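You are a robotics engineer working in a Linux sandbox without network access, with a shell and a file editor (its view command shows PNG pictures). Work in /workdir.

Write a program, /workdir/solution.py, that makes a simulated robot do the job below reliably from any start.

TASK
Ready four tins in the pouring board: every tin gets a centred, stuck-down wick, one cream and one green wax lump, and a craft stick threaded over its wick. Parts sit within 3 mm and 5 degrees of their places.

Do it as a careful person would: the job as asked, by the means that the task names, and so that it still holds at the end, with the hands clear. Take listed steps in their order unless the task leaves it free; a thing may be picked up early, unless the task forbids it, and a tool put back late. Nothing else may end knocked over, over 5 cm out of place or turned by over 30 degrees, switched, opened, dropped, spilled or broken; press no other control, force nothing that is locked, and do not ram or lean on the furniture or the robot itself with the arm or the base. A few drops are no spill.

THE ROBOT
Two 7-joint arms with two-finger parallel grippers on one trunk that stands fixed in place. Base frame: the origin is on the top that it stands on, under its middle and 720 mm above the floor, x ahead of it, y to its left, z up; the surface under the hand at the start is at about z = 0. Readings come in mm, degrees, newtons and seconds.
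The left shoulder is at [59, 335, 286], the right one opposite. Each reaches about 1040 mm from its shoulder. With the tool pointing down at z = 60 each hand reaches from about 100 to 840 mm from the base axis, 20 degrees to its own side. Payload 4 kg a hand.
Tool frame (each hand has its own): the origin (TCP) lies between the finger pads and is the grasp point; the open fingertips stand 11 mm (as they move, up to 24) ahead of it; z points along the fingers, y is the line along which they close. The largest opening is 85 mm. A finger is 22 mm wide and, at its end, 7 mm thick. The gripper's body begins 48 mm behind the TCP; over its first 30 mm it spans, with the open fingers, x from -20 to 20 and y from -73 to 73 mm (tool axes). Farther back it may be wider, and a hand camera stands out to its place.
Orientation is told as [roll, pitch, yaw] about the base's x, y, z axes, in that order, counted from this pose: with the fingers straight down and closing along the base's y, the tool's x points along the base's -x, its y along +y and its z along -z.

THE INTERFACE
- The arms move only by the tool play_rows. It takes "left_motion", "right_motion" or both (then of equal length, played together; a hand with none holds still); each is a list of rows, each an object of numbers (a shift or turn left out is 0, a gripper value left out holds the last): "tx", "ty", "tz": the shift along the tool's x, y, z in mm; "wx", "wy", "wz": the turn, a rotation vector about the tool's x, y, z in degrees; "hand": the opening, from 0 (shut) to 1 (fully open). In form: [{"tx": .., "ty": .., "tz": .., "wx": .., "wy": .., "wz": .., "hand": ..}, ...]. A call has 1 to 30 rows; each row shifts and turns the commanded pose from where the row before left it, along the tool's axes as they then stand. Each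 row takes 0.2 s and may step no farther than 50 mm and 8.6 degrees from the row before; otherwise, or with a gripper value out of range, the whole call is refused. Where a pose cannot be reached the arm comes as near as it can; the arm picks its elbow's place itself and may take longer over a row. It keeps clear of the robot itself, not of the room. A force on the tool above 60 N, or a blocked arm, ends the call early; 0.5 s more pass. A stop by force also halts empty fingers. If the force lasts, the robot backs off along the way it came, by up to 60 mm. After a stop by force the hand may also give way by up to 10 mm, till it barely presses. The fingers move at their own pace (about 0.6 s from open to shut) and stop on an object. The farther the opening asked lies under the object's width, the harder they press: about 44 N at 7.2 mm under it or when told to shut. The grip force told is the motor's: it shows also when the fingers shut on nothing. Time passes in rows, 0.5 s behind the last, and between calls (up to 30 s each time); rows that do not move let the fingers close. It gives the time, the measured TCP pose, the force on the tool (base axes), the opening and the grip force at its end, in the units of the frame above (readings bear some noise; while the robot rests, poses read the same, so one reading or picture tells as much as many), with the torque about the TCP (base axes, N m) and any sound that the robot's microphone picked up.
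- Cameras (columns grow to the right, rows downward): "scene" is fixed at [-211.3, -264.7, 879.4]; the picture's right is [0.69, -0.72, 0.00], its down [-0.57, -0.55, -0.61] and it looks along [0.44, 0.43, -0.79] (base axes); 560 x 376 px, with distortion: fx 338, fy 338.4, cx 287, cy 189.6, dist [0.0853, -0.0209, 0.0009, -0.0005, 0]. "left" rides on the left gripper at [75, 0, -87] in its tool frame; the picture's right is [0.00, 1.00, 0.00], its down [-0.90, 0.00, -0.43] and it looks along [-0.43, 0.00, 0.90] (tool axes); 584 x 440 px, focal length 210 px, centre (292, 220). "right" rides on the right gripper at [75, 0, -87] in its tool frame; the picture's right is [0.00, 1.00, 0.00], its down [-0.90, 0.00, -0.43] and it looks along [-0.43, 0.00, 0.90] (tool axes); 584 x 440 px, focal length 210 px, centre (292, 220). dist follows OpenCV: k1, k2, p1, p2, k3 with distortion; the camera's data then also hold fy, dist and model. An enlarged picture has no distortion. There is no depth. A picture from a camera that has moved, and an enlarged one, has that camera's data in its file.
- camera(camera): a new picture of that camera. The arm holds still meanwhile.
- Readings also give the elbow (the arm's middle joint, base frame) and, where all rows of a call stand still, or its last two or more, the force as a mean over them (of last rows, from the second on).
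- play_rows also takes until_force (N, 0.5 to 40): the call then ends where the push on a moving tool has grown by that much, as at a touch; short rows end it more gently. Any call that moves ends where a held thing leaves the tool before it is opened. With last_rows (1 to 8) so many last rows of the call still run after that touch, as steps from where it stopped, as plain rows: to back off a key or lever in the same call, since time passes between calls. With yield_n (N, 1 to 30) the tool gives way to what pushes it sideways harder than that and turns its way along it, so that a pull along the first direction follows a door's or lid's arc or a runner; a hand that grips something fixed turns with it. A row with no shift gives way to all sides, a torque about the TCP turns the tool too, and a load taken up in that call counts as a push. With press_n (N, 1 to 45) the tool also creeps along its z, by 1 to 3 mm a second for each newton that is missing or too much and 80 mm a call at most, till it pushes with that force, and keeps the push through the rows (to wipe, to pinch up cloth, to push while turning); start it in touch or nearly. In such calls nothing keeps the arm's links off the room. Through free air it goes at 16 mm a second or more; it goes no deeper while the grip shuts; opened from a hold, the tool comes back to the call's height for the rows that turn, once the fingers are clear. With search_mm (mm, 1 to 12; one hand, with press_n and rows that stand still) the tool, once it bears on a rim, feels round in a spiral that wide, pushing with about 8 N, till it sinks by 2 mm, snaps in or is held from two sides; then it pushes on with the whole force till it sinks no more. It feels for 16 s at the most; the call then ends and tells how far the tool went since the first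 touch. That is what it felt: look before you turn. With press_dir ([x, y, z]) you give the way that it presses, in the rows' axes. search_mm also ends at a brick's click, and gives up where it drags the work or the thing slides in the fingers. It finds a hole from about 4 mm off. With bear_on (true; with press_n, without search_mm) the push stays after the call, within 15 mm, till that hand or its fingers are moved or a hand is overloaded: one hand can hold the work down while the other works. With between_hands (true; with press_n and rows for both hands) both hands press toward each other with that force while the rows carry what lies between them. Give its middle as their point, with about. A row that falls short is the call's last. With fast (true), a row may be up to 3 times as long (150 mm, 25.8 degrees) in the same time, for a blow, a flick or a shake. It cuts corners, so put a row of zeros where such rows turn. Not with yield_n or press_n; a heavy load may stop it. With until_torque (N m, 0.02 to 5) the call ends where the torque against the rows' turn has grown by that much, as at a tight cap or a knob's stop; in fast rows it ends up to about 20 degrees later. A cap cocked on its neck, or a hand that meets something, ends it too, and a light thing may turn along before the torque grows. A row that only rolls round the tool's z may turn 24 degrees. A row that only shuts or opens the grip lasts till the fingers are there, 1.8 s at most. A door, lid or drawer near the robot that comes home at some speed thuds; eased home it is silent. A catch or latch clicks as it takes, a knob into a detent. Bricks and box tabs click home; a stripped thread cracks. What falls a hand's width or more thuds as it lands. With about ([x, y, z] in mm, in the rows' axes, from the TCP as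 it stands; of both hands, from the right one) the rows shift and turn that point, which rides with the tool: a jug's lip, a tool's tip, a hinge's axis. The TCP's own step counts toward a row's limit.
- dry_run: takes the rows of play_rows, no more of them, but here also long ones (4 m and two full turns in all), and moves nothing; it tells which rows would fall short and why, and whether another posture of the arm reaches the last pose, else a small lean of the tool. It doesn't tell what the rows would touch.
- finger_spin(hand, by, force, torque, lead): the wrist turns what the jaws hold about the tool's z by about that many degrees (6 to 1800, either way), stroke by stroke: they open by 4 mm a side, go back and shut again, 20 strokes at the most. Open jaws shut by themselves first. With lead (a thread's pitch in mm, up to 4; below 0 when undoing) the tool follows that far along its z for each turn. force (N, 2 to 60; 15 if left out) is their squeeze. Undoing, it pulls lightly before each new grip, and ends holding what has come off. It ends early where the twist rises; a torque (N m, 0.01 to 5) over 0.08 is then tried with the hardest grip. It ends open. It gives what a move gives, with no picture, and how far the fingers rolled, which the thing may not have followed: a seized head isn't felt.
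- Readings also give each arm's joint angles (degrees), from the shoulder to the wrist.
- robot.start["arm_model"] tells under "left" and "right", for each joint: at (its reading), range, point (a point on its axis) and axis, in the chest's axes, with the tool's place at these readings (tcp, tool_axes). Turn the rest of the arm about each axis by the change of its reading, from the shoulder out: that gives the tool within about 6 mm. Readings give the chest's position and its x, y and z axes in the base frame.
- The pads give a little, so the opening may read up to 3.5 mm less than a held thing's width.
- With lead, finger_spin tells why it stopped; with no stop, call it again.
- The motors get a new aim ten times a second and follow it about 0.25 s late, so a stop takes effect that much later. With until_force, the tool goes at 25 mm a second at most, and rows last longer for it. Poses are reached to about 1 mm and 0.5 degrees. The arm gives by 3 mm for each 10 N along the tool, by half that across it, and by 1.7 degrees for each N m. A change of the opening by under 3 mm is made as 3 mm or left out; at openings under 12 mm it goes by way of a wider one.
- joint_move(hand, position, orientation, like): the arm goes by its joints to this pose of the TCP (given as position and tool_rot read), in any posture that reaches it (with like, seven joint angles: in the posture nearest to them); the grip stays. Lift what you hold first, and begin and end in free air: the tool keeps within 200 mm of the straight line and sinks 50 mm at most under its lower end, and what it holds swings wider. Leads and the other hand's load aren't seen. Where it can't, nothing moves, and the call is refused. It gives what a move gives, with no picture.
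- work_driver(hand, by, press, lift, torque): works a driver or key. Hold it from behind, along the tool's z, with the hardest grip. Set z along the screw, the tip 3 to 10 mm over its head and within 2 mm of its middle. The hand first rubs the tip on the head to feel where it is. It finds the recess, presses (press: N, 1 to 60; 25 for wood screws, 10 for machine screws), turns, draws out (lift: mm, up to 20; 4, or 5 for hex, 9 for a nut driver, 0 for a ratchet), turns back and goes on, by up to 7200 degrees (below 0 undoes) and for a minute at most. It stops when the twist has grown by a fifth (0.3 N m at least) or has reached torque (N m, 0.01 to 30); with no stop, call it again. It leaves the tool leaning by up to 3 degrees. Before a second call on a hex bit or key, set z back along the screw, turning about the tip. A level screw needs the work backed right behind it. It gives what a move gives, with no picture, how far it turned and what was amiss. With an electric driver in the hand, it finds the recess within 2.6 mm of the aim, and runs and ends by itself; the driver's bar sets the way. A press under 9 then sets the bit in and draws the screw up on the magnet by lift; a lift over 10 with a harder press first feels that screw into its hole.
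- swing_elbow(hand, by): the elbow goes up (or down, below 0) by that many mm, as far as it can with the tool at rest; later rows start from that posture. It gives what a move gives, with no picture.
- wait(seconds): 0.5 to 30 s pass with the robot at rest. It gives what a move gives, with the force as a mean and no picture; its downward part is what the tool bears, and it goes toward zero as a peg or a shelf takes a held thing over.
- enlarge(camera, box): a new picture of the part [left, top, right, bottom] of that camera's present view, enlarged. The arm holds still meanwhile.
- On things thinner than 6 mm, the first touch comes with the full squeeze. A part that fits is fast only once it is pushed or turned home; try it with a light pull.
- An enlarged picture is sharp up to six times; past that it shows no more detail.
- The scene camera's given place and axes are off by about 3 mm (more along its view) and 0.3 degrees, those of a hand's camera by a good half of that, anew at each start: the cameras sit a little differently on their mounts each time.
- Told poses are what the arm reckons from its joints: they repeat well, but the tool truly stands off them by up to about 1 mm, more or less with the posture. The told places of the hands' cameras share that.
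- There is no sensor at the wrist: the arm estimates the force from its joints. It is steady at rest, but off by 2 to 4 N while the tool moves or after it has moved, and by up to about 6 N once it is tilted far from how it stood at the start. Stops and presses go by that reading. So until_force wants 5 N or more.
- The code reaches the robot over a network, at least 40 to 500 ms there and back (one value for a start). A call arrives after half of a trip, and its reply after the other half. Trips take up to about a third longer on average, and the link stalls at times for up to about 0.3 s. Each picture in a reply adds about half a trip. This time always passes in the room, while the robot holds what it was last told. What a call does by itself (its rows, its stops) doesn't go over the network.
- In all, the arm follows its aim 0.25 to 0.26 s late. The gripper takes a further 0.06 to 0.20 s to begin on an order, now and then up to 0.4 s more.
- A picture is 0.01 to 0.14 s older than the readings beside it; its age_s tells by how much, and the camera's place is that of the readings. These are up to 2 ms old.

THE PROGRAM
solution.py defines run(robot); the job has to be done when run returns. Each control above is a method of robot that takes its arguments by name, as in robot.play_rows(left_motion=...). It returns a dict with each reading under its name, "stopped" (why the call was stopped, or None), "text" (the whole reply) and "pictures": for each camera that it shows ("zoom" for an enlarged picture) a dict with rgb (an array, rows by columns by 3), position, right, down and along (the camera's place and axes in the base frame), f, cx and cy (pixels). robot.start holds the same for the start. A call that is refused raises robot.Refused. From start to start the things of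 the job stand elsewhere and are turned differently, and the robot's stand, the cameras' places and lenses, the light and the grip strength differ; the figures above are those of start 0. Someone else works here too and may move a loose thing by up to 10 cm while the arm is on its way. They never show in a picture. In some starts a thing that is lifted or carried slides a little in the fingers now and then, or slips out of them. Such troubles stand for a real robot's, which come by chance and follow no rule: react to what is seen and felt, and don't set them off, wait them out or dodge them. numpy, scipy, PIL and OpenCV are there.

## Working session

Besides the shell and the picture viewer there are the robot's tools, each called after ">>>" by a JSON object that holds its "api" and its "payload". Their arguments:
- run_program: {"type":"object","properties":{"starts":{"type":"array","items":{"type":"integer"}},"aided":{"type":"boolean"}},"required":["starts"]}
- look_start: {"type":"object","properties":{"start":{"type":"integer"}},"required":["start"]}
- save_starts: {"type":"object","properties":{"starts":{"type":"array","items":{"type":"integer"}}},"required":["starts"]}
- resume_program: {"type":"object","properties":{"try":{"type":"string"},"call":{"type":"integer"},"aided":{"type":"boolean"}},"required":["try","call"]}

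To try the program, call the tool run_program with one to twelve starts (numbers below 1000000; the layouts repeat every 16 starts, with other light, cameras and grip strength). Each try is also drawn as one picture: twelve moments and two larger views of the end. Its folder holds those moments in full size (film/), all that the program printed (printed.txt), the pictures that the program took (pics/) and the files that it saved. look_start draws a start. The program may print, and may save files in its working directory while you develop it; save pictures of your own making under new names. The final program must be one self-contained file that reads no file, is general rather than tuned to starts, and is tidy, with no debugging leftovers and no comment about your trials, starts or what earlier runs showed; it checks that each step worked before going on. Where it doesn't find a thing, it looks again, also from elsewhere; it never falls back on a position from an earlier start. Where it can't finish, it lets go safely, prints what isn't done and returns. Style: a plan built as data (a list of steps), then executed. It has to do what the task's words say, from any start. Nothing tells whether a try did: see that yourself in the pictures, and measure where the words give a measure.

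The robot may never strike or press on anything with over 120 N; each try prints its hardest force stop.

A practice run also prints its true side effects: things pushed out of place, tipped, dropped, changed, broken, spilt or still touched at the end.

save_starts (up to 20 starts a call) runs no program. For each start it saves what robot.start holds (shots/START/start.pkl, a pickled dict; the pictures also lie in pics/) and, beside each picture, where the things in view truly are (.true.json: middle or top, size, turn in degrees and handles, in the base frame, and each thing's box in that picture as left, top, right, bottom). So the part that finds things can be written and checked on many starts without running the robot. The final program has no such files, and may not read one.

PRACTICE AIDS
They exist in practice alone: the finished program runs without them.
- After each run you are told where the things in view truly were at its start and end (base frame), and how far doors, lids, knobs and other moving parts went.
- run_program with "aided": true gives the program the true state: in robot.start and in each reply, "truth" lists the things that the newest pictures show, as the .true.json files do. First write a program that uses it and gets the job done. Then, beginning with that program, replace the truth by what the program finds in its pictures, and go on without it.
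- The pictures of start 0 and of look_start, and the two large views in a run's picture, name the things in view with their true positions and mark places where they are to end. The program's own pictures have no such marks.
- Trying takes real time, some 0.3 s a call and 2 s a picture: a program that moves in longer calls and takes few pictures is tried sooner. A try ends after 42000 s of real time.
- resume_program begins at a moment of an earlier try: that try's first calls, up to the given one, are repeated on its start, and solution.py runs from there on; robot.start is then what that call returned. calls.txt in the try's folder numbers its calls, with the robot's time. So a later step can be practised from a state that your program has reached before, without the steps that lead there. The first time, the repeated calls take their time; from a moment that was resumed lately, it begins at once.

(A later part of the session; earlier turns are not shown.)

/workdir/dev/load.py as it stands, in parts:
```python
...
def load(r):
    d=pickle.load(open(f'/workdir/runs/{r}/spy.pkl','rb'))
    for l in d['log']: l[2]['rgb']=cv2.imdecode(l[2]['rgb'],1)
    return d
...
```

View /workdir/pics/m.png

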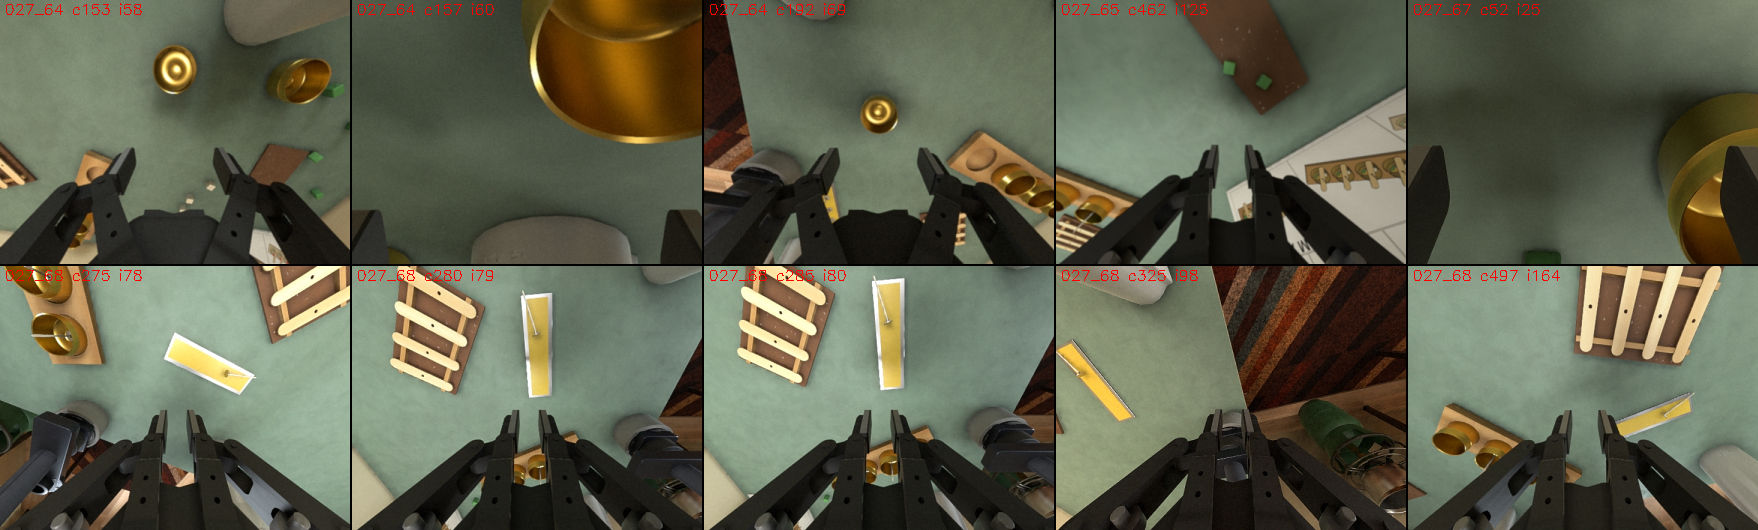

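```bash
cd /workdir && cat > dev/score.py <<'E'
# python3 dev/score.py 027 [-v]: end state of aided tries against truth (before the 'after' hook)
import pickle,glob,sys,numpy as np
R=[]
for r in sorted(glob.glob(f'/workdir/runs/{sys.argv[1]}*')):
    d=pickle.load(open(r+'/spy.pkl','rb'));best={}
    for c in d['calls']:
        T=c[3].get('truth') or []
        if c[0]=='after': break
        B=[t for t in T if t['name']=='pouring board']
        if B: b=B[0]
        elif 'b' not in dir(): continue
        a=np.radians(b['yaw']);u=np.array([np.cos(a),np.sin(a)]);v=np.array([-u[1],u[0]])
        for tin in [t for t in T if t['name']=='small gold tin' and 26<t['centre'][2]<36]:
            p=np.array(tin['centre'][:2]);s=int(round(((p-b['centre'][:2])@u+114)/76));best[s,'T']=(0,0,tin['centre'][2]-28,0,tin['tilt'])
            for t in T:
                k={'sticky-footed wick':'W','soy wax lump':'C','green wax lump':'G','drilled craft stick':'S'}.get(t['name']);q=t['centre'][:2]-p
                if k and np.hypot(*q)<28 and t['centre'][2]<54:
                    per={'W':1e-9,'S':180}.get(k,90)
                    best[s,k]=(abs(q@u)-16.2 if k in 'CG' else q@u,q@v,t['centre'][2]-{'W':44.5,'S':49}.get(k,19.5),(t['yaw']-b['yaw']+per/2)%per-per/2,t['tilt'])
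    bad=[f'{k}{s}:'+(str(np.round(best[s,k],1).tolist()) if (s,k) in best else '?') for s in range(4) for k in 'TWCGS' if (s,k) not in best or np.linalg.norm(best[s,k][:3])>(.9 if k=='T' else 2.4) or max(map(abs,best[s,k][3:]))>2.5]
    L=[x[0] for (s,k),x in best.items() if k in 'CG'];R+=L;print(r[14:],*bad)
print('lump radial',np.mean(R).round(2),np.std(R).round(2))
E
python3 dev/score.py 027 | cut -c1-400; for k in "tin . set" "wick in" "cream" "green" "stick on"; do cat runs/027*/log.txt | awk -v k="$k" '/s\] [0-9][0-9] /{on=($0~k)} on&&/measure/{m=m" "$NF} on&&/inspected/{i=i" "$NF} END{print k,"M",m,"I",i}' | python3 -c "
import sys
s=sys.stdin.read();k,r=s.split(' M');m,i=r.split('I');print(k,sorted(map(float,m.split()))[:5],sorted(map(float,i.split()))[:6])"; done
```

```text
027_start64 S0:? C1:[0.3, 0.3, -0.5, 28.0, 90.0] S1:? T2:[0.0, 0.0, 1.0, 0.0, 1.0] C2:? G2:? S2:? W3:[-1.9, -0.5, 2.5, -0.0, 5.0] C3:? G3:[-6.0, -0.7, 0.5, 3.0, 7.0] S3:?
027_start65 W0:? G2:? S2:? C3:?
027_start67 C0:[0.8, -1.1, 0.5, 0.0, 6.0] C2:? G2:[0.8, 1.1, 0.5, 1.0, 6.0] S2:? G3:? S3:?
027_start68 C2:? W3:? G3:? S3:?
027_start70 T0:[0.0, 0.0, 2.0, 0.0, 1.0] G2:? S2:? T3:[0.0, 0.0, 1.0, 0.0, 1.0] C3:?
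027_start71 T0:? W0:? C0:? G0:? S0:? T1:? W1:? C1:? G1:? S1:? T2:? W2:? C2:? G2:? S2:? T3:? W3:? C3:? G3:? S3:?
lump radial 0.17 1.29
tin . set [0.85, 0.86, 0.86, 0.86, 0.87] []
wick in [0.79, 0.9, 0.9, 0.91, 0.92] [0.82, 0.84, 0.89, 0.89, 0.92, 0.93]
cream [0.72, 0.89, 0.89, 1.0, 1.0] [0.66, 0.67, 0.68, 0.68, 0.7, 0.72]
green [0.59, 0.8, 0.9, 0.9, 0.95] [0.37, 0.43, 0.43, 0.75, 0.75, 0.79]
stick on [0.66, 0.68, 0.8, 0.81, 0.85] [0.86, 0.9, 0.91, 0.92, 0.92, 0.92]
```

```bash
cd /workdir && wc -l src/*.py && cat src/00_head.py src/10_geometry.py src/20_kinematics.py src/30_arm.py
```

```text
   16 src/00_head.py
  103 src/10_geometry.py
  110 src/20_kinematics.py
  203 src/30_arm.py
  172 src/40_view.py
  275 src/50_things.py
  205 src/60_room.py
  473 src/70_job.py
 1557 total
"""Ready four candle tins in the pouring board.

Lengths are in mm, angles in degrees and forces in N. A pose is a 4 x 4 matrix in
the base frame. A thing's own frame has its origin in the middle of its underside.
"""
import itertools
from collections import Counter, namedtuple
from contextlib import suppress
from dataclasses import dataclass

import cv2
import numpy as np
from scipy.ndimage import binary_fill_holes
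from scipy.sparse.csgraph import dijkstra
from scipy.spatial.transform import Rotation


class Trouble(Exception):
    """A step did not work out."""


# ------------------------------------------------------------------ geometry

def spin(axis, degrees):
    """Rotations about x, y or z (0, 1, 2) for an array of angles."""
    angle = np.radians(degrees)
    i, j = (axis + 1) % 3, (axis + 2) % 3
    matrix = np.zeros(np.shape(angle) + (3, 3))
    matrix[..., axis, axis] = 1
    matrix[..., i, i] = matrix[..., j, j] = np.cos(angle)
    matrix[..., j, i] = np.sin(angle)
    matrix[..., i, j] = -np.sin(angle)
    return matrix


def frame(rotation, origin):
    matrix = np.eye(4)
    matrix[:3, :3], matrix[:3, 3] = rotation, origin
    return matrix


def pose(x=0.0, y=0.0, z=0.0, yaw=0.0, pitch=0.0, roll=0.0):
    return frame(spin(2, yaw) @ spin(1, pitch) @ spin(0, roll), (x, y, z))


def twisted(twist):
    """The pose for a shift and a rotation vector, given as six numbers."""
    return frame(cv2.Rodrigues(np.radians(twist[3:]))[0], twist[:3])


def twist_of(matrix):
    turn = Rotation.from_matrix(matrix[:3, :3]).as_rotvec(degrees=True)
    return np.concatenate([matrix[:3, 3], turn])


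def inverse(matrix):
    return frame(matrix[:3, :3].T, -matrix[:3, :3].T @ matrix[:3, 3])


def carry(matrix, points):
    """Points of a frame, told in the frame in which that one is given."""
    return np.asarray(points, float) @ matrix[:3, :3].T + matrix[:3, 3]


def raised(matrix, height):
    return pose(z=height) @ matrix


def heading(matrix):
    return np.degrees(np.arctan2(matrix[1, 0], matrix[0, 0]))


def lean(matrix):
    """The angle between a frame's z axis and the plumb line."""
    return np.degrees(np.arccos(min(1.0, abs(matrix[2, 2]))))


def wrapped(angle, period=360.0):
    return (angle + period / 2) % period - period / 2


def apart(first, second):
    """The distance between two poses, seen from above."""
    return float(np.hypot(*(first[:2, 3] - second[:2, 3])))


def length(vectors):
    return np.linalg.norm(vectors, axis=-1)


def unit(vectors):
    return vectors / np.maximum(length(vectors), 1e-9)[..., None]


# An upright obstacle: a rectangle grown by a radius, whose -x face may lean back.
Block = namedtuple("Block", "x y yaw half_x half_y radius top slope", defaults=[0.0])


def block_gaps(spheres, blocks):
    """For sets of spheres (..., n, 4), the least distance to any of the blocks."""
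    x, y, yaw, half_x, half_y, radius, top, slope = np.array(blocks, float).T
    dx, dy, z = spheres[..., :1] - x, spheres[..., 1:2] - y, spheres[..., 2:3]
    cos, sin = np.cos(np.radians(yaw)), np.sin(np.radians(yaw))
    along = dx * cos + dy * sin
    out_x = np.maximum(along - half_x, (slope * z - along - half_x) / np.hypot(1, slope))
    out_y = np.abs(dy * cos - dx * sin) - half_y

    def joined(a, b):
        return np.where((a > 0) & (b > 0), np.hypot(a, b), np.maximum(a, b))

    gaps = joined(joined(out_x, out_y) - radius, z - top) - spheres[..., 3:]
    return gaps.min(axis=(-1, -2))


def sphere_gaps(spheres, others):
    """For sets of spheres (..., n, 4), the least distance to any of the others (m, 4)."""
    gaps = length(spheres[..., None, :3] - others[:, :3]) - spheres[..., 3:] - others[:, 3]
    return gaps.min(axis=(-1, -2))


# ------------------------------------------------------------------ the arms' build

UPPER_ARM, FOREARM, WRIST_TO_TCP, CRANK = 420.8, 314.4, 309.5, 12.0
SHOULDERS = {"left": (60.0, 330.0, 286.0), "right": (60.0, -330.0, 286.0)}
JOINT_SIGNS = {"left": (-1, 1, 1, 1, 1, 1, 1), "right": (1, 1, -1, 1, -1, 1, -1)}
JOINT_LOW = np.array([-170.0, -120.0, -170.0, 12.0, -170.0, -115.0, -168.0])
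JOINT_HIGH = np.array([170.0, 120.0, 170.0, 144.3, 170.0, 115.0, 168.0])
UPPER_ARM_ROLLS = np.array([0.0, 20.0, -20.0, 40.0, -40.0, 60.0, -60.0])
WIDEST = 85.0
FINGERS_DOWN = pose(roll=180)
TOLD_ZERO = pose(pitch=180)
CAMERA_MOUNT = pose(75.0, 0.0, -87.5, pitch=-25.5) @ pose(yaw=90)
ROBOT_POSTS = [Block(0, 0, 0, 0, 0, 80, 150), Block(0, 0, 0, 0, 0, 45, 3000),
               *(Block(x, y, 0, 0, 0, 68, 330) for x, y, _ in SHOULDERS.values())]


def fingertip(opening):
    """How far the fingertips stand ahead of the TCP."""
    return np.sqrt(57.15 ** 2 - (opening / 2 - 6) ** 2) - 32.95


def hand_spheres(opening):
    """Spheres (x, y, z, radius) in the tool frame that fill the gripper and its camera."""
    tip, pad = fingertip(opening), opening / 2
    finger = [(x, pad + 3.5, tip - back, 4.5) for x in (-7, 0, 7) for back in (4, 14, 24, 34)]
    finger += [(0, pad + 7, tip - back, 8) for back in (13, 23, 33, 43)]
    finger += [(0, pad + 12, tip - 54, 17), (0, 30 + pad * 0.62, -38, 17),
               (0, 46 + pad * 0.28, -55, 18), (0, 42, -78, 22), (0, 14, -68, 22)]
    mirrored = [(x, -y, z, radius) for x, y, z, radius in finger]
    body = [(0, 0, -92, 40), (0, 0, -122, 42), (0, 0, -155, 45), (-35, 0, -105, 29),
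            (77, 0, -100, 29), (50, 0, -118, 26), (52, 24, -165, 27), (52, -24, -165, 27)]
    return np.array(finger + mirrored + body, float)


class Linkage:
    """The kinematics of one arm: a ball joint at the shoulder and at the wrist, and an elbow."""

    def __init__(self, side):
        self.shoulder = np.array(SHOULDERS[side])
        self.signs = np.array(JOINT_SIGNS[side])
        self.crank = CRANK * self.signs[2]

    def chain(self, joints):
        """The elbow, the wrist, the TCP and the tool's axes for postures (..., 7)."""
        q = np.moveaxis(joints * self.signs, -1, 0)
        upper = spin(2, q[0]) @ spin(1, q[1])
        fore = upper @ spin(2, q[2]) @ spin(1, q[3])
        axes = fore @ spin(2, q[4]) @ spin(1, q[5]) @ spin(2, q[6] + 180)
        elbow = self.shoulder + UPPER_ARM * upper[..., 2] + self.crank * (upper[..., 1] - fore[..., 1])
        wrist = elbow + FOREARM * fore[..., 2]
        return elbow, wrist, wrist + WRIST_TO_TCP * axes[..., 2], axes

    def tool(self, joints):
        _, _, tcp, axes = self.chain(joints)
        return frame(axes, tcp)

    def postures(self, tool, rolls=UPPER_ARM_ROLLS):
        """A posture for each roll of the upper arm and each way of the wrist; NaN if none."""
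        reach = tool[:3, 3] - WRIST_TO_TCP * tool[:3, 2] - self.shoulder
        roll = np.radians(np.tile(rolls, 2)) * self.signs[2]
        way = np.repeat([1.0, -1.0], len(rolls))
        cos, sin = np.cos(roll), np.sin(roll)
        excess = reach @ reach - UPPER_ARM ** 2 - FOREARM ** 2 - 2 * self.crank ** 2 * (1 - cos)
        with np.errstate(invalid="ignore"):
            bend = (np.arccos(excess / (2 * FOREARM * np.hypot(UPPER_ARM, self.crank * sin)))
                    + np.arctan2(self.crank * sin, UPPER_ARM))
            out = FOREARM * np.sin(bend) * cos + self.crank * sin
            aside = FOREARM * np.sin(bend) * sin + self.crank * (1 - cos)
            up = UPPER_ARM + FOREARM * np.cos(bend)
            dip = np.arccos(reach[2] / np.hypot(out, up)) - np.arctan2(out, up)
        swing = (np.arctan2(reach[1], reach[0])
                 - np.arctan2(aside, out * np.cos(dip) + up * np.sin(dip)))
        inner = np.degrees([swing, dip, roll, bend])
        fore = spin(2, inner[0]) @ spin(1, inner[1]) @ spin(2, inner[2]) @ spin(1, inner[3])
        rest = fore.transpose(0, 2, 1) @ tool[:3, :3] @ spin(2, 180)
        outer = np.degrees([np.arctan2(way * rest[:, 1, 2], way * rest[:, 0, 2]),
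                            way * np.arccos(np.clip(rest[:, 2, 2], -1, 1)),
                            np.arctan2(way * rest[:, 2, 1], -way * rest[:, 2, 0])])
        joints = wrapped(np.vstack([inner, outer]).T * self.signs)
        joints[~np.all((joints >= JOINT_LOW) & (joints <= JOINT_HIGH), axis=1)] = np.nan
        return joints

    def spheres(self, joints, hand):
        """The spheres that fill the hand, and those of the links, for postures (n, 7)."""
        elbow, wrist, tcp, axes = self.chain(joints)
        centres = tcp[:, None] + hand[:, :3] @ axes.transpose(0, 2, 1)

        def filled(points, radii):
            radii = np.broadcast_to(radii, points.shape[:2])
            return np.concatenate([points, radii[..., None]], axis=2)

        def between(start, end, shares):
            return end[:, None] + (start - end)[:, None] * np.array(shares)[:, None]

        links = np.concatenate([between(self.shoulder, elbow, np.linspace(0, 0.6, 6)),
                                between(elbow, wrist, np.linspace(0, 0.84, 6)),
                                between(tcp, wrist, [0.13, 0.26, 0.39])], axis=1)
        return np.concatenate([filled(centres, hand[:, 3]), filled(links, 52.0)], axis=1)


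def awkwardness(joints):
    """How far postures (..., 7) are from those in which straight moves go best."""
    near_limit = np.maximum(0, np.abs(joints) - [140, 100, 140, 138, 120, 100, 140]).sum(axis=-1)
    stretched = np.maximum(0, 35 - joints[..., 3])
    straight_wrist = np.maximum(0, 18 - np.abs(joints[..., 5]))
    behind_post = np.maximum(0, joints[..., 0] - 85)
    return (1.5 * np.abs(joints[..., 2]) + 3 * (near_limit + stretched)
            + 6 * (straight_wrist + behind_post))


# ------------------------------------------------------------------ moving an arm

class Dropped(Trouble):
    """What the hand held has left it."""


class Arm:
    """One arm with its gripper and camera. All that it does keeps clear of the room."""

    def __init__(self, link, room, side):
        self.link, self.room, self.side = link, room, side
        self.linkage = Linkage(side)
        self.partner = None
        self.rest = self.joints
        self.aim = self.tool
        self.load = np.zeros((0, 4))
        self.camera = Camera(self)

    def reading(self, name):
        return np.array(self.link.latest[f"{self.side}_{name}"], float)

    @property
    def tool(self):
        roll, pitch, yaw = self.reading("tool_rot")
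        return pose(*self.reading("position"), yaw, pitch, roll) @ TOLD_ZERO

    @property
    def joints(self):
        return self.reading("joint angles")

    @property
    def opening(self):
        return float(np.clip(self.reading("opening"), 0, WIDEST))

    @property
    def resting(self):
        return length((self.tool - self.linkage.tool(self.rest))[:3, 3]) < 15

    def body(self, joints=None):
        joints = self.joints if joints is None else joints
        return self.linkage.spheres(joints[None], hand_spheres(self.opening))[0]

    def clearance(self, joints, hand, other_arm, ignore=()):
        """For each posture, the least distance from the arm to anything."""
        spheres = self.linkage.spheres(joints, hand)
        over_table = (spheres[..., 2] - 1.15 * spheres[..., 3]).min(axis=-1) + 4
        return np.minimum.reduce([block_gaps(spheres, self.room.blocks(ignore)), over_table,
                                  sphere_gaps(spheres[:, -23:], other_arm[-23:]) - 50])

    def posture_for(self, tools, opening, ignore=(), margin=2.0, beat=np.inf):
        """The cost and the best posture from which straight moves lead through these poses."""
        options = np.stack([self.linkage.postures(tool) for tool in tools], axis=1)
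        sweep = np.abs(options - options[:, :1]).max(axis=(1, 2))
        costs = awkwardness(options).max(axis=1) + 0.15 * np.abs(options[:, 0] - self.joints).max(1)
        for index in np.argsort(costs)[:3]:
            if sweep[index] < 75 and costs[index] < beat:
                gap = self.clearance(path_through(options[index], 3.0), hand_spheres(opening),
                                     self.partner.body(self.partner.rest), ignore).min()
                if gap > margin:
                    return costs[index] + 4 * max(0, 15 - gap), options[index, 0]
        return np.inf, None

    def stations(self, joints):
        """Postures by which the arm may leave or reach this one: lifted, or tucked in."""
        tool, rolls = self.linkage.tool(joints), joints[2:3]
        inward = unit((self.linkage.shoulder - tool[:3, 3]) * [1, 1, 0])
        lifted = [self.linkage.postures(pose(*inward * back) @ raised(tool, up), rolls)
                  [int(joints[5] < 0)] for up in (50, 130, 250) for back in (0, up, -up)]
        tucked = [np.array([swing, dip, 0, bend, 0, wrist, roll])
                  for swing in (joints[0], joints[0] / 2, joints[0] / 4 - 45)
                  for dip, bend, wrist in ((-7, 87, 100), (-25, 90, 115)) for roll in (joints[6], 0)]
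        return [posture for posture in lifted if np.isfinite(posture).all()] + tucked

    def route(self, goal):
        """Postures that lead clear of everything from the present one to the goal."""
        hand, other_arm = np.vstack([self.load, hand_spheres(self.opening)]), self.partner.body()
        ends = np.array([self.joints, goal])
        slack = self.clearance(ends, hand, other_arm) - 1

        def clear(postures):
            from_ends = length(self.linkage.chain(postures)[2][:, None] - self.linkage.chain(ends)[2])
            needed = np.minimum(25, (slack + 0.1 * from_ends).min(axis=1))
            return self.clearance(postures, hand, other_arm) >= needed

        stations = np.array(self.stations(ends[0]) + self.stations(ends[1]))
        nodes = np.vstack([ends, stations[clear(stations)]])
        costs = 10 + length((nodes[:, None] - nodes) * [1, 1, 1, 1, 1, 1, 0.3])
        for _ in range(500):
            _, following = dijkstra(costs, indices=1, return_predecessors=True)
            if following[0] < 0:
                break
            chain = [0]
            while chain[-1] != 1:
                leg = [chain[-1], following[chain[-1]]]
                if not clear(path_through(nodes[leg], 3.0)).all():
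                    costs[leg, leg[::-1]] = 0
                    break
                chain.append(leg[1])
            else:
                return nodes[chain]
        raise Trouble(f"the {self.side} arm has no clear way")

    def travel(self, tool, posture):
        """Go through free air to a pose, once the other arm has gone to its rest."""
        self.partner.retire()
        self.follow_route(tool, posture)

    def retire(self):
        if not self.resting:
            self.rest[6] = np.clip(self.joints[6], -140, 140)
            self.follow_route(self.linkage.tool(self.rest), self.rest)

    def follow_route(self, tool, posture):
        route = self.route(posture)
        stops = [stop for leg in zip(route, route[1:]) for stop in self.short_legs(*leg)]
        for joints in stops[:-1]:
            self.joint_move(self.linkage.tool(joints), joints)
        self.joint_move(tool, posture)

    def short_legs(self, start, end):
        """Cut a joint move into legs on which the tool keeps near the straight line."""
        tcp = self.linkage.chain(np.linspace(start, end, 9))[2]
        bulge = length(tcp - np.linspace(tcp[0], tcp[-1], 9)).max()
        if bulge < 130 and tcp[:, 2].min() > min(tcp[0, 2], tcp[-1, 2]) - 35:
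            return [end]
        middle = (start + end) / 2
        return self.short_legs(start, middle) + self.short_legs(middle, end)

    def joint_move(self, tool, posture):
        turn = Rotation.from_matrix((tool @ TOLD_ZERO)[:3, :3]).as_euler("xyz", degrees=True)
        self.command("joint_move", tool, hand=self.side, position=tool[:3, 3].tolist(),
                     orientation=turn.tolist(), like=posture.tolist())

    def command(self, name, aim, **arguments):
        """Make a call that moves the arm. Tells whether it ended at a touch that was asked for."""
        stopped = self.link.call(name, **arguments)["stopped"]
        self.aim = self.tool if stopped else aim
        if stopped and "left the tool" in stopped:
            raise Dropped("it slipped out of the fingers")
        if stopped and "until_force" not in arguments:
            raise Trouble(f"the {self.side} arm was stopped: {stopped}")
        if not stopped and length(self.tool[:3, 3] - aim[:3, 3]) > 25:
            self.aim = self.tool
            raise Trouble(f"the {self.side} arm fell short")
        return bool(stopped)

    def move(self, *legs, **options):
        """Play straight legs, each a pose and the step per row, and perhaps an opening."""
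        rows, aims = [], [self.aim]
        for goal, step, *opening in legs:
            start = aims[-1]
            twist = twist_of(inverse(start) @ goal)
            count = int(max(length(twist[:3]) / step, length(twist[3:]) / 7) + 0.999) or 1
            for share in np.arange(1, count + 1) / count:
                aims.append(start @ twisted(twist * share))
                values = twist_of(inverse(aims[-2]) @ aims[-1]).tolist()
                values += [float(width) / WIDEST for width in opening]
                rows.append(dict(zip(("tx", "ty", "tz", "wx", "wy", "wz", "hand"), values)))
        for first in range(0, len(rows), 30):
            motion = {f"{self.side}_motion": rows[first:first + 30]}
            if self.command("play_rows", aims[min(first + 30, len(rows))], **motion, **options):
                return True
        return False

    def grip(self, opening):
        self.move((self.aim, 1, opening))

    def settle(self, goal, point=(0, 0, 20), within=0.45):
        """Work against the joints' friction till a point of the tool stands where it should."""
        for _ in range(5):
            miss = carry(goal, point) - carry(self.tool, point)
            if length(miss * [1, 1, 0.5]) < within:
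                return
            self.move((pose(*0.8 * miss) @ self.aim, 1))

    def touch(self, depth, force=6.0, step=1.0):
        """Go straight down till something is felt. Tells whether it was."""
        return self.move((raised(self.aim, -depth), step), until_force=force)


def path_through(postures, step):
    """Postures along straight lines in joint space, at most a step of degrees apart."""
    legs = [np.linspace(a, b, int(np.abs(b - a).max() / step) + 1, endpoint=False)
            for a, b in zip(postures, postures[1:])]
    return np.vstack(legs + [postures[-1:]])


class Link:
    """The line to the robot; keeps the latest readings."""

    def __init__(self, robot):
        self.robot = robot
        self.latest = dict(robot.start)

    def call(self, name, **arguments):
        try:
            reply = getattr(self.robot, name)(**arguments)
        except self.robot.Refused as refusal:
            raise Trouble(f"{name} was refused: {refusal}") from refusal
        self.latest.update(reply)
        return reply
```

```bash
cd /workdir && cat src/40_view.py src/50_things.py
```

```text
# ------------------------------------------------------------------ pictures

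PICTURE_SIZE = np.array([584.0, 440.0])
FOCAL = 209.5
MOUNT_SPREAD = np.array([1.2, 1.2, 2.5, 0.17, 0.17, 0.17])
CARD_HEIGHT, CARD_SLOPE = 280.0, 0.53


def tones(rgb):
    """Per pixel, as logarithms: red and blue against green, and green against its surroundings."""
    red, green, blue = np.moveaxis(np.log(cv2.GaussianBlur(rgb + np.float32(4), (0, 0), 0.8)), 2, 0)
    return np.dstack([red - green, blue - green, green - cv2.blur(green, (91, 91))])


def sample(image, pixels):
    pixels = pixels.astype(np.float32)
    return cv2.remap(image, pixels[..., 0], pixels[..., 1], cv2.INTER_LINEAR,
                     borderMode=cv2.BORDER_REPLICATE)


class View:
    """A picture with the place of the camera that took it."""

    def __init__(self, picture, camera, robot_spheres):
        self.camera = camera
        self.raw = tones(picture["rgb"])
        self.lit = picture["rgb"][..., 1] > 28
        self.images = {}
        axes = np.column_stack([picture["right"], picture["down"], picture["along"]])
        self.told = frame(Rotation.from_matrix(axes).as_matrix(), picture["position"])
        self.focal = picture["f"]
        self.centre = np.array([picture["cx"], picture["cy"]]) - 0.5
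        self.open = self.past(robot_spheres)

    @property
    def pose(self):
        return self.told @ twisted(self.camera.mount_error)

    @property
    def tone(self):
        return self.raw - self.camera.table_tone

    def image(self, measure):
        """The picture as some measure of its tones."""
        if measure not in self.images:
            self.images[measure] = measure(self.tone)
        return self.images[measure]

    def past(self, spheres):
        """A coarse mask of the pixels whose rays miss the spheres."""
        grid = np.dstack(np.meshgrid(*[np.arange(1.5, size, 4) for size in PICTURE_SIZE]))
        rays = unit(np.dstack([(grid - self.centre) / self.focal, np.ones(grid.shape[:2])]))
        centres, radii = carry(inverse(self.pose), spheres[:, :3]), 1.12 * spheres[:, 3] + 1.8
        outside = length(centres) > radii + 10
        grazing = np.sqrt(length(centres[outside]) ** 2 - radii[outside] ** 2)
        return np.all(rays @ centres[outside].T < grazing, axis=2)

    def pixels(self, points, seat=None):
        local = carry(inverse(self.pose if seat is None else self.told @ seat), points)
        return self.centre + self.focal * local[..., :2] / np.maximum(local[..., 2:], 1.0)

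    def scale(self, point):
        """Pixels per mm near a point."""
        return self.focal / max(carry(inverse(self.pose), point)[2], 1.0)

    def shows(self, points):
        """Which points lie in the picture and are not hidden by the robot."""
        pixels = self.pixels(points)
        inside = np.clip(pixels, 2, PICTURE_SIZE - 3)
        cells = (inside // 4).astype(int)
        return np.all(inside == pixels, axis=-1) & self.open[cells[..., 1], cells[..., 0]]

    def from_above(self, mask, cells):
        """A mask over the picture, laid out on a grid of points, and which of these are seen."""
        seen = self.shows(cells)
        return sample(mask.astype(np.float32), self.pixels(cells)) * seen, seen

    def table_mask(self):
        red, blue, _ = np.moveaxis(self.tone, 2, 0)
        mask = (np.abs(red) < 0.08) & (np.abs(red + blue + 0.04) < 0.13) & self.lit
        return cv2.medianBlur(mask.astype(np.uint8), 5)


class Camera:
    """A hand's camera, with what has been learnt about its colours and its seat."""

    def __init__(self, arm):
        self.arm = arm
        self.table_tone = np.zeros(3, np.float32)
        self.mount_error = np.zeros(6)
        self.calibrated = False

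    def take(self, box=None):
        arm = self.arm
        if box is None:
            picture = arm.link.call("camera", camera=arm.side)["pictures"][arm.side]
        else:
            picture = arm.link.call("enlarge", camera=arm.side, box=box)["pictures"]["zoom"]
        return View(picture, self, np.vstack([arm.body(), arm.partner.body()]))

    def close_up(self, points, border=8.0):
        """An enlarged picture of some points, with a border of so many mm."""
        local = carry(inverse(self.arm.tool @ CAMERA_MOUNT), points)
        depth = np.maximum(local[:, 2:], 20)
        pixels = PICTURE_SIZE / 2 + FOCAL * local[:, :2] / depth
        low = (pixels - border * FOCAL / depth).min(axis=0).clip(0, PICTURE_SIZE)
        high = (pixels + border * FOCAL / depth).max(axis=0).clip(0, PICTURE_SIZE)
        half = PICTURE_SIZE / 2 * np.clip(max((high - low) / PICTURE_SIZE), 1 / 6, 1)
        if half[0] > 0.47 * PICTURE_SIZE[0]:
            return self.take()
        middle = np.clip((low + high) / 2, half, PICTURE_SIZE - half)
        return self.take([*(middle - half).tolist(), *(middle + half).tolist()])

    def learn_table_tone(self, views):
        """The table top is the commonest greenish colour in sight."""
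        seen = np.vstack([view.raw[1::4, 1::4][view.open & view.lit[1::4, 1::4]] for view in views])
        seen = seen[(seen[:, 0] < 0.0) & (seen[:, 0] + seen[:, 1] < -0.18)]
        if len(seen) < 500:
            raise Trouble("the table is not in sight")
        self.table_tone[:2] = np.median(seen, axis=0)[:2]


def grid_of(origin, half_x, half_y, cell, height=0.0):
    """Points (rows along x, columns along y) that cover a rectangle round a pose."""
    xs, ys = np.arange(-half_x, half_x + 1e-6, cell), np.arange(-half_y, half_y + 1e-6, cell)
    points = carry(origin, np.stack(np.meshgrid(xs, ys, [0.0], indexing="ij"), axis=-1)[:, :, 0])
    points[..., 2] = height
    return points


def bare_table(views, cells):
    """Which of the points show as bare table in any of the views."""
    return np.any([view.from_above(view.table_mask(), cells)[0] > 0.5 for view in views], axis=0)


def map_table(views):
    """The table's frame (x towards the wall behind it), its half sizes, and the walls and card."""
    cell = 5.0
    cells = grid_of(pose(400, 100), 1000, 1300, cell)
    bare = cv2.morphologyEx(bare_table(views, cells).astype(np.uint8), cv2.MORPH_OPEN,
                            cv2.getStructuringElement(cv2.MORPH_ELLIPSE, (9, 9)))
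    _, labels, stats, _ = cv2.connectedComponentsWithStats(bare)
    top = (labels == 1 + np.argmax(stats[1:, cv2.CC_STAT_AREA])).astype(np.uint8)
    border = np.vstack(cv2.findContours(top, cv2.RETR_EXTERNAL, cv2.CHAIN_APPROX_NONE)[0])
    border = cells[border[:, 0, 1], border[:, 0, 0]]

    def straightness(yaw):
        across = np.sort(border @ spin(2, yaw)[:, :2], axis=0).T
        return sum((np.searchsorted(row, row + cell) - np.arange(len(row))).sum() for row in across)

    yaw = max(np.arange(-45.1, 45, 0.25), key=straightness)
    yaw = min((yaw, wrapped(yaw + 90, 180)), key=lambda turn: np.ptp(border @ spin(2, turn)[:, 0]))
    (front, right), (back, left) = np.percentile(border @ spin(2, yaw)[:, :2], [2, 98], axis=0)
    table = pose(yaw=yaw) @ pose((front + back) / 2, (right + left) / 2)
    half_x, half_y = (back - front) / 2, (left - right) / 2

    def block(x, y, *rest):
        return Block(*carry(table, (x, y, 0))[:2], yaw, *rest)

    fixtures = [block(half_x + 490, 0, 500, 3000, 0, 3000),
                block(0, half_y + 490, 3000, 500, 0, 3000)]
    bare = bare_table(views, grid_of(table, half_x, half_y, cell))[:-10]
    bare = cv2.morphologyEx(bare.astype(np.uint8), cv2.MORPH_OPEN, np.ones((3, 3), np.uint8))
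    covered = (np.argmax(bare[::-1], axis=0) + 10.5) * cell
    ends = np.flatnonzero(np.diff(np.r_[0, covered > 130, 0])).reshape(-1, 2)
    for first, last in ends[np.diff(ends)[:, 0] * cell > 60]:
        deep = np.percentile(covered[first:last], 35) + 6
        fixtures.append(block(half_x - deep / 2, (first + last - 1) / 2 * cell - half_y,
                              deep / 2, (last - first) / 2 * cell + 10, 0, CARD_HEIGHT, CARD_SLOPE))
    return table, (half_x, half_y), fixtures


# ------------------------------------------------------------------ the things and their looks

def ring(radius, heights, half_x=0.0, half_y=0.0):
    """Points round a rectangle grown by a radius, at each of some heights."""
    angles = np.radians(np.arange(2.5, 360, 5))
    cos, sin = np.cos(angles), np.sin(angles)
    return np.vstack([np.column_stack([radius * cos + half_x * np.sign(cos),
                                       radius * sin + half_y * np.sign(sin), 0 * cos + z])
                      for z in heights])


def rounded_cube(half, height, radius):
    layers = [ring(radius * np.cos(a), [radius * (1 - np.sin(a)), height - radius * (1 - np.sin(a))],
                   half - radius, half - radius) for a in np.radians([0, 30, 60, 90])]
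    return np.vstack(layers)[1::3]


def lighter(tone):
    return 1.5 * tone[..., 2]


def less_red(tone):
    return -2.5 * tone[..., 0]


def redder(tone):
    return 3.3 * tone[..., 0]


def less_yellow(tone):
    return 1.5 * tone[..., 1].clip(-0.8, 0.0)


def less_silver(tone):
    return 3.5 * np.hypot(tone[..., 0] - 0.15, (tone[..., 1] - 0.15).clip(-0.8, 0))


def less_grey(tone):
    return 4.0 * np.hypot(tone[..., 0] - 0.17, (tone[..., 1] + 0.05).clip(-0.7))


def less_cream(tone):
    return 5.0 * np.hypot(tone[..., 0] - 0.18, 0.5 * tone[..., 1]) - 0.5 * tone[..., 2]


def less_pale_wood(tone):
    return 2.0 * np.hypot(tone[..., 0] - 0.24, tone[..., 1] + 0.1) - tone[..., 2]


def less_orange(tone):
    return 1.5 * (tone[..., 2] - tone[..., 0])


def paler(tone):
    return 1.5 * (tone[..., 1] + tone[..., 2])


@dataclass(eq=False)
class Kind:
    """A kind of thing and how it looks."""
    name: str
    count: int
    footprint: tuple    # half length, half width and the radius by which both are grown
    height: float
    period: float       # the turn after which it looks the same; 0 if it is round
    rests_at: tuple     # heights of what it may stand on, the usual one first
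    tones: tuple        # the lowest and the highest tone of its top
    parts: list         # convex clouds, each with a measure that rises outwards at its outline
    proof: float        # the share of its outline that has to be seen


LUMP_CLOUD = rounded_cube(8.05, 17.2, 2.4)
RIM = (ring(28.45, [31.5, 40]), less_yellow)
MOUTH = (ring(26.75, [40]), less_orange)
RECESS = (ring(31, [17]), paler)
FOOT = (ring(7.55, [0.8]), less_silver)
STALK = (np.vstack([ring(1.33, [8, 65.6]), ring(0.7, [66.8])]), less_grey)
BOARD = Kind("board", 1, (160, 45, 0), 17, 180, (0,), ((0.26, -0.5, -0.35), (0.55, -0.1, 2)),
             [(ring(0, [0, 17], 160, 45.1)[::18], less_red)], 0.6)
TIN = Kind("tin", 4, (0, 0, 29.5), 40, 0, (0,), ((-0.1, -9, -9), (9, -0.52, 9)),
           [(np.vstack([ring(28.9, [0]), ring(29.6, [31]), RIM[0]]), less_yellow)], 0.5)
WICK = Kind("wick", 4, (0, 0, 7.5), 67, 0, (4, 0), ((0.03, -0.15, -0.6), (0.3, 0.35, 2)),
            [FOOT, STALK], 0.62)
CREAM = Kind("cream lump", 4, (7, 7, 1), 17, 90, (0, 6), ((0.03, -0.15, 0.12), (0.3, 0.35, 2)),
             [(LUMP_CLOUD, less_cream)], 0.82)
GREEN = Kind("green lump", 4, (7, 7, 1), 17, 90, (0, 6), ((-9, -9, -9), (-0.15, -0.15, 2)),
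             [(LUMP_CLOUD, redder)], 0.6)
STICK = Kind("stick", 4, (48, 0, 9), 2, 180, (14, 0), ((0.04, -0.27, 0.0), (0.34, 0.2, 2)),
             [(ring(9.1, [1.8], 47.8), less_pale_wood), (ring(2.4, [1.8]), lighter)], 0.8)
KINDS = (BOARD, TIN, STICK, WICK, GREEN, CREAM)
SLOTS = (-114.0, -38.0, 38.0, 114.0)


@dataclass(eq=False)
class Thing:
    kind: Kind
    pose: np.ndarray
    support: float = 1.0
    slot: int = None

    @property
    def cloud(self):
        return carry(self.pose, np.vstack([points for points, _ in self.kind.parts]))

    @property
    def middle(self):
        return carry(self.pose, (0, 0, self.kind.height / 2))

    @property
    def upright(self):
        """The pose it would have if it did not lean."""
        return pose(*self.middle - (0, 0, self.kind.height / 2), heading(self.pose))

    def block(self):
        return Block(*self.middle[:2], heading(self.pose), *self.kind.footprint,
                     self.middle[2] + self.kind.height / 2)

    def is_near(self, at):
        return apart(self.pose, at) < 10 + self.kind.footprint[2]

    def seen_at(self, at):
        """Take over a pose, in that of its like forms which is nearest to the old one."""
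        turn = heading(self.pose) - heading(at)
        self.pose = at @ pose(yaw=turn - wrapped(turn, self.kind.period or 1e-6))


def outline(view, at, cloud):
    """Points of a convex cloud that lie along its outline in a view, with the outward normals."""
    pixels = view.pixels(carry(at, cloud))
    hull = cv2.convexHull(pixels.astype(np.float32), returnPoints=False)[:, 0]
    following = np.roll(hull, -1)
    sides = pixels[following] - pixels[hull]
    run = np.cumsum(length(sides) + 1e-9)
    count = int(np.clip(run[-1] / 1.5, 4, 240))
    stops = (np.arange(count) + 0.5) * run[-1] / count
    side = np.searchsorted(run, stops)
    left = ((run[side] - stops) / (length(sides)[side] + 1e-9))[:, None]
    points = cloud[hull[side]] * left + cloud[following[side]] * (1 - left)
    return points, unit(sides[side][:, ::-1] * [1, -1])


def nearest_edges(image, pixels, normals, reach):
    """Along each normal, the place where the image rises most steeply, and by how much."""
    offsets = np.arange(-np.ceil(reach) - 2, np.ceil(reach) + 2.1, 0.5)
    profiles = sample(image, pixels[:, None] + offsets[:, None] * normals[:, None])
    rise, offsets = profiles[:, 6:] - profiles[:, :-6], offsets[4:-4]
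    before, here, after = rise[:, :-2], rise[:, 1:-1], rise[:, 2:]
    peaks = np.where((here >= before) & (here > after), here, 0).clip(0)
    best = np.arange(len(pixels)), np.argmax(np.sqrt(peaks) / (1 + (offsets / reach) ** 2), axis=1)
    curve = np.maximum(2 * here[best] - before[best] - after[best], 1e-6)
    offset = offsets[best[1]] + np.clip(0.25 * (after[best] - before[best]) / curve, -0.5, 0.5)
    return pixels + offset[:, None] * normals, peaks[best]


def fit(parts, guess, views, freedom, reach=5.0, swell=0.25, camera=None):
    """Lay the parts' outlines on the edges in the views.

    freedom tells how far each of the pose's six numbers may be off. Blur may make an outline
    look a little swollen. With a camera, its seat is fitted too. Gives the pose and the share
    of the outline in sight that lies on an edge.
    """
    spread = np.r_[freedom, swell, MOUNT_SPREAD if camera else []] + 1e-4
    state = np.r_[np.zeros(7), camera.mount_error if camera else []]
    steps = 0.01 * np.eye(len(state))[spread > 1e-3]
    support = 0.0

    def misses(values, matches):
        at, seat = guess @ twisted(values[:6]), twisted(values[7:]) if camera else None
        return values[6] + np.concatenate([
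            np.sum((view.pixels(carry(at, points), seat) - edges) * normals, axis=1)
            for view, points, normals, edges in matches])

    for share in (1, 0.6, 0.3, 0.1, 0):
        at = guess @ twisted(state[:6])
        matches, widths, in_sight = [], [], 0
        for view, (cloud, change) in itertools.product(views, parts):
            points, normals = outline(view, at, cloud)
            seen = view.shows(carry(at, points))
            if seen.any():
                points, normals = points[seen], normals[seen]
                width = max(3.0, max(1.0, share * reach) * view.scale(carry(at, points[0])))
                expected = view.pixels(carry(at, points)) + state[6] * normals
                edges, rise = nearest_edges(view.image(change), expected, normals, width)
                clear = rise > 0.15
                matches.append((view, points[clear], normals[clear], edges[clear]))
                widths += [width / 3] * clear.sum()
                in_sight += len(points)
        if len(widths) < 10:
            return guess, 0.0
        for _ in range(4):
            miss = misses(state, matches)
            slopes = steps.T @ [misses(state + step, matches) - miss for step in steps] / 0.01 ** 2
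            weighted = slopes * 0.5 / (1 + (miss / widths) ** 2) ** 2
            state -= np.linalg.solve(weighted @ slopes.T + np.diag(spread ** -2),
                                     weighted @ miss + state / spread ** 2)
            state[6] = np.clip(state[6], -2, 2)
        support = np.sum(np.abs(misses(state, matches)) / widths < 1.5) / in_sight
        if camera:
            camera.mount_error = state[7:].copy()
    return guess @ twisted(state[:6]), support


def fit_level(parts, guess, view, turn=0.0, reach=5.0):
    """Fit something that stands level at a known height, whatever size it seems to have."""
    at, support = fit(parts, guess, [view], (6, 6, 4, 0, 0, turn), reach)
    ray = carry(at, parts[0][0].mean(axis=0)) - view.pose[:3, 3]
    return pose(*ray * (guess - at)[2, 3] / ray[2]) @ at, support


def stencil(kind, yaw, cell):
    """A filter that answers to a kind's footprint with a border of another colour round it."""
    half_x, half_y, radius = kind.footprint
    size = cell * np.ceil((np.hypot(half_x, half_y) + radius + 12) / cell)
    x, y, _ = np.moveaxis(np.abs(grid_of(pose(yaw=-yaw), size, size, cell)), 2, 0)
    out = np.hypot((x - half_x).clip(0), (y - half_y).clip(0)) - radius
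    inside, border = out <= 0, (out > 5) & (out < 12)
    return (inside / inside.sum() - border / border.sum()).astype(np.float32)


def likely_places(kind, view, around, span, allowed):
    """Poses near a point where a view shows a patch with a kind's colour and footprint."""
    half_x, half_y, radius = kind.footprint
    cell, rest = 2.0 + half_x // 48, kind.rests_at[0]
    cells = grid_of(pose(*around[:2]), span + half_x, span + half_x, cell,
                    rest + (0 if kind is WICK else 0.7 * kind.height))
    mask = cv2.inRange(view.tone, *np.array(kind.tones)) > 0
    patch, seen = view.from_above(binary_fill_holes(mask) if kind is TIN else mask, cells)
    if patch.sum() * cell ** 2 < (half_x + radius) * (half_y + radius):
        return
    yaws = np.arange(0, 180, 5) if kind.period == 180 else [0]
    scores = np.array([cv2.filter2D(patch, -1, stencil(kind, yaw, cell),
                                    borderType=cv2.BORDER_CONSTANT) for yaw in yaws])
    best = scores.max(axis=0) * seen
    likely = best > 0.3
    if likely.any():
        best[likely] *= allowed(cells[likely])
    for _ in range(3 * kind.count):
        index = np.unravel_index(np.argmax(best), best.shape)
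        if best[index] <= 0.3:
            return
        at = pose(*cells[index][:2], rest, yaws[np.argmax(scores[:, index[0], index[1]])])
        yield at
        beyond = np.abs(carry(inverse(at), cells)[..., :2]) - (half_x, half_y)
        best[beyond.max(axis=-1) < 1.5 * radius + 4] = 0


def best_fit(kind, guesses, views, freedom, reach=5.0):
    """The thing that fits best; of guesses that do about as well, the earlier one counts."""
    best = None
    for guess in guesses:
        thing = Thing(kind, *fit(kind.parts, guess, views, freedom, reach))
        if best is None or thing.support > best.support + 0.07:
            best = thing
        if best.support > 0.93:
            break
    return best


def spot(kind, view, around, span, allowed, known):
    """The things of a kind that a view shows near a point, at allowed or at known places."""
    trials = []
    for at in likely_places(kind, view, around, span, allowed):
        towards_eye = (view.pose - at)[:3, 3] / (view.pose - at)[2, 3]
        trials.append([pose(*towards_eye * (level - at[2, 3])) @ at @ pose(yaw=turn)
                       for level in kind.rests_at for turn in (0, 30, 60)[:1 + 2 * (kind.period == 90)]])
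    trials += [[thing.pose] for thing in known if length((thing.middle - around)[:2]) < span]
    found = []
    for guesses in trials:
        if not any(thing.is_near(guesses[0]) for thing in found):
            thing = best_fit(kind, guesses, [view], (8, 8, 0.3, 0, 0, 20 if kind.period else 0),
                             4 + kind.footprint[2] / 4 + kind.footprint[0] / 25)
            if thing.support > kind.proof and view.shows(thing.cloud).mean() > 0.7:
                found.append(thing)
    return found
```

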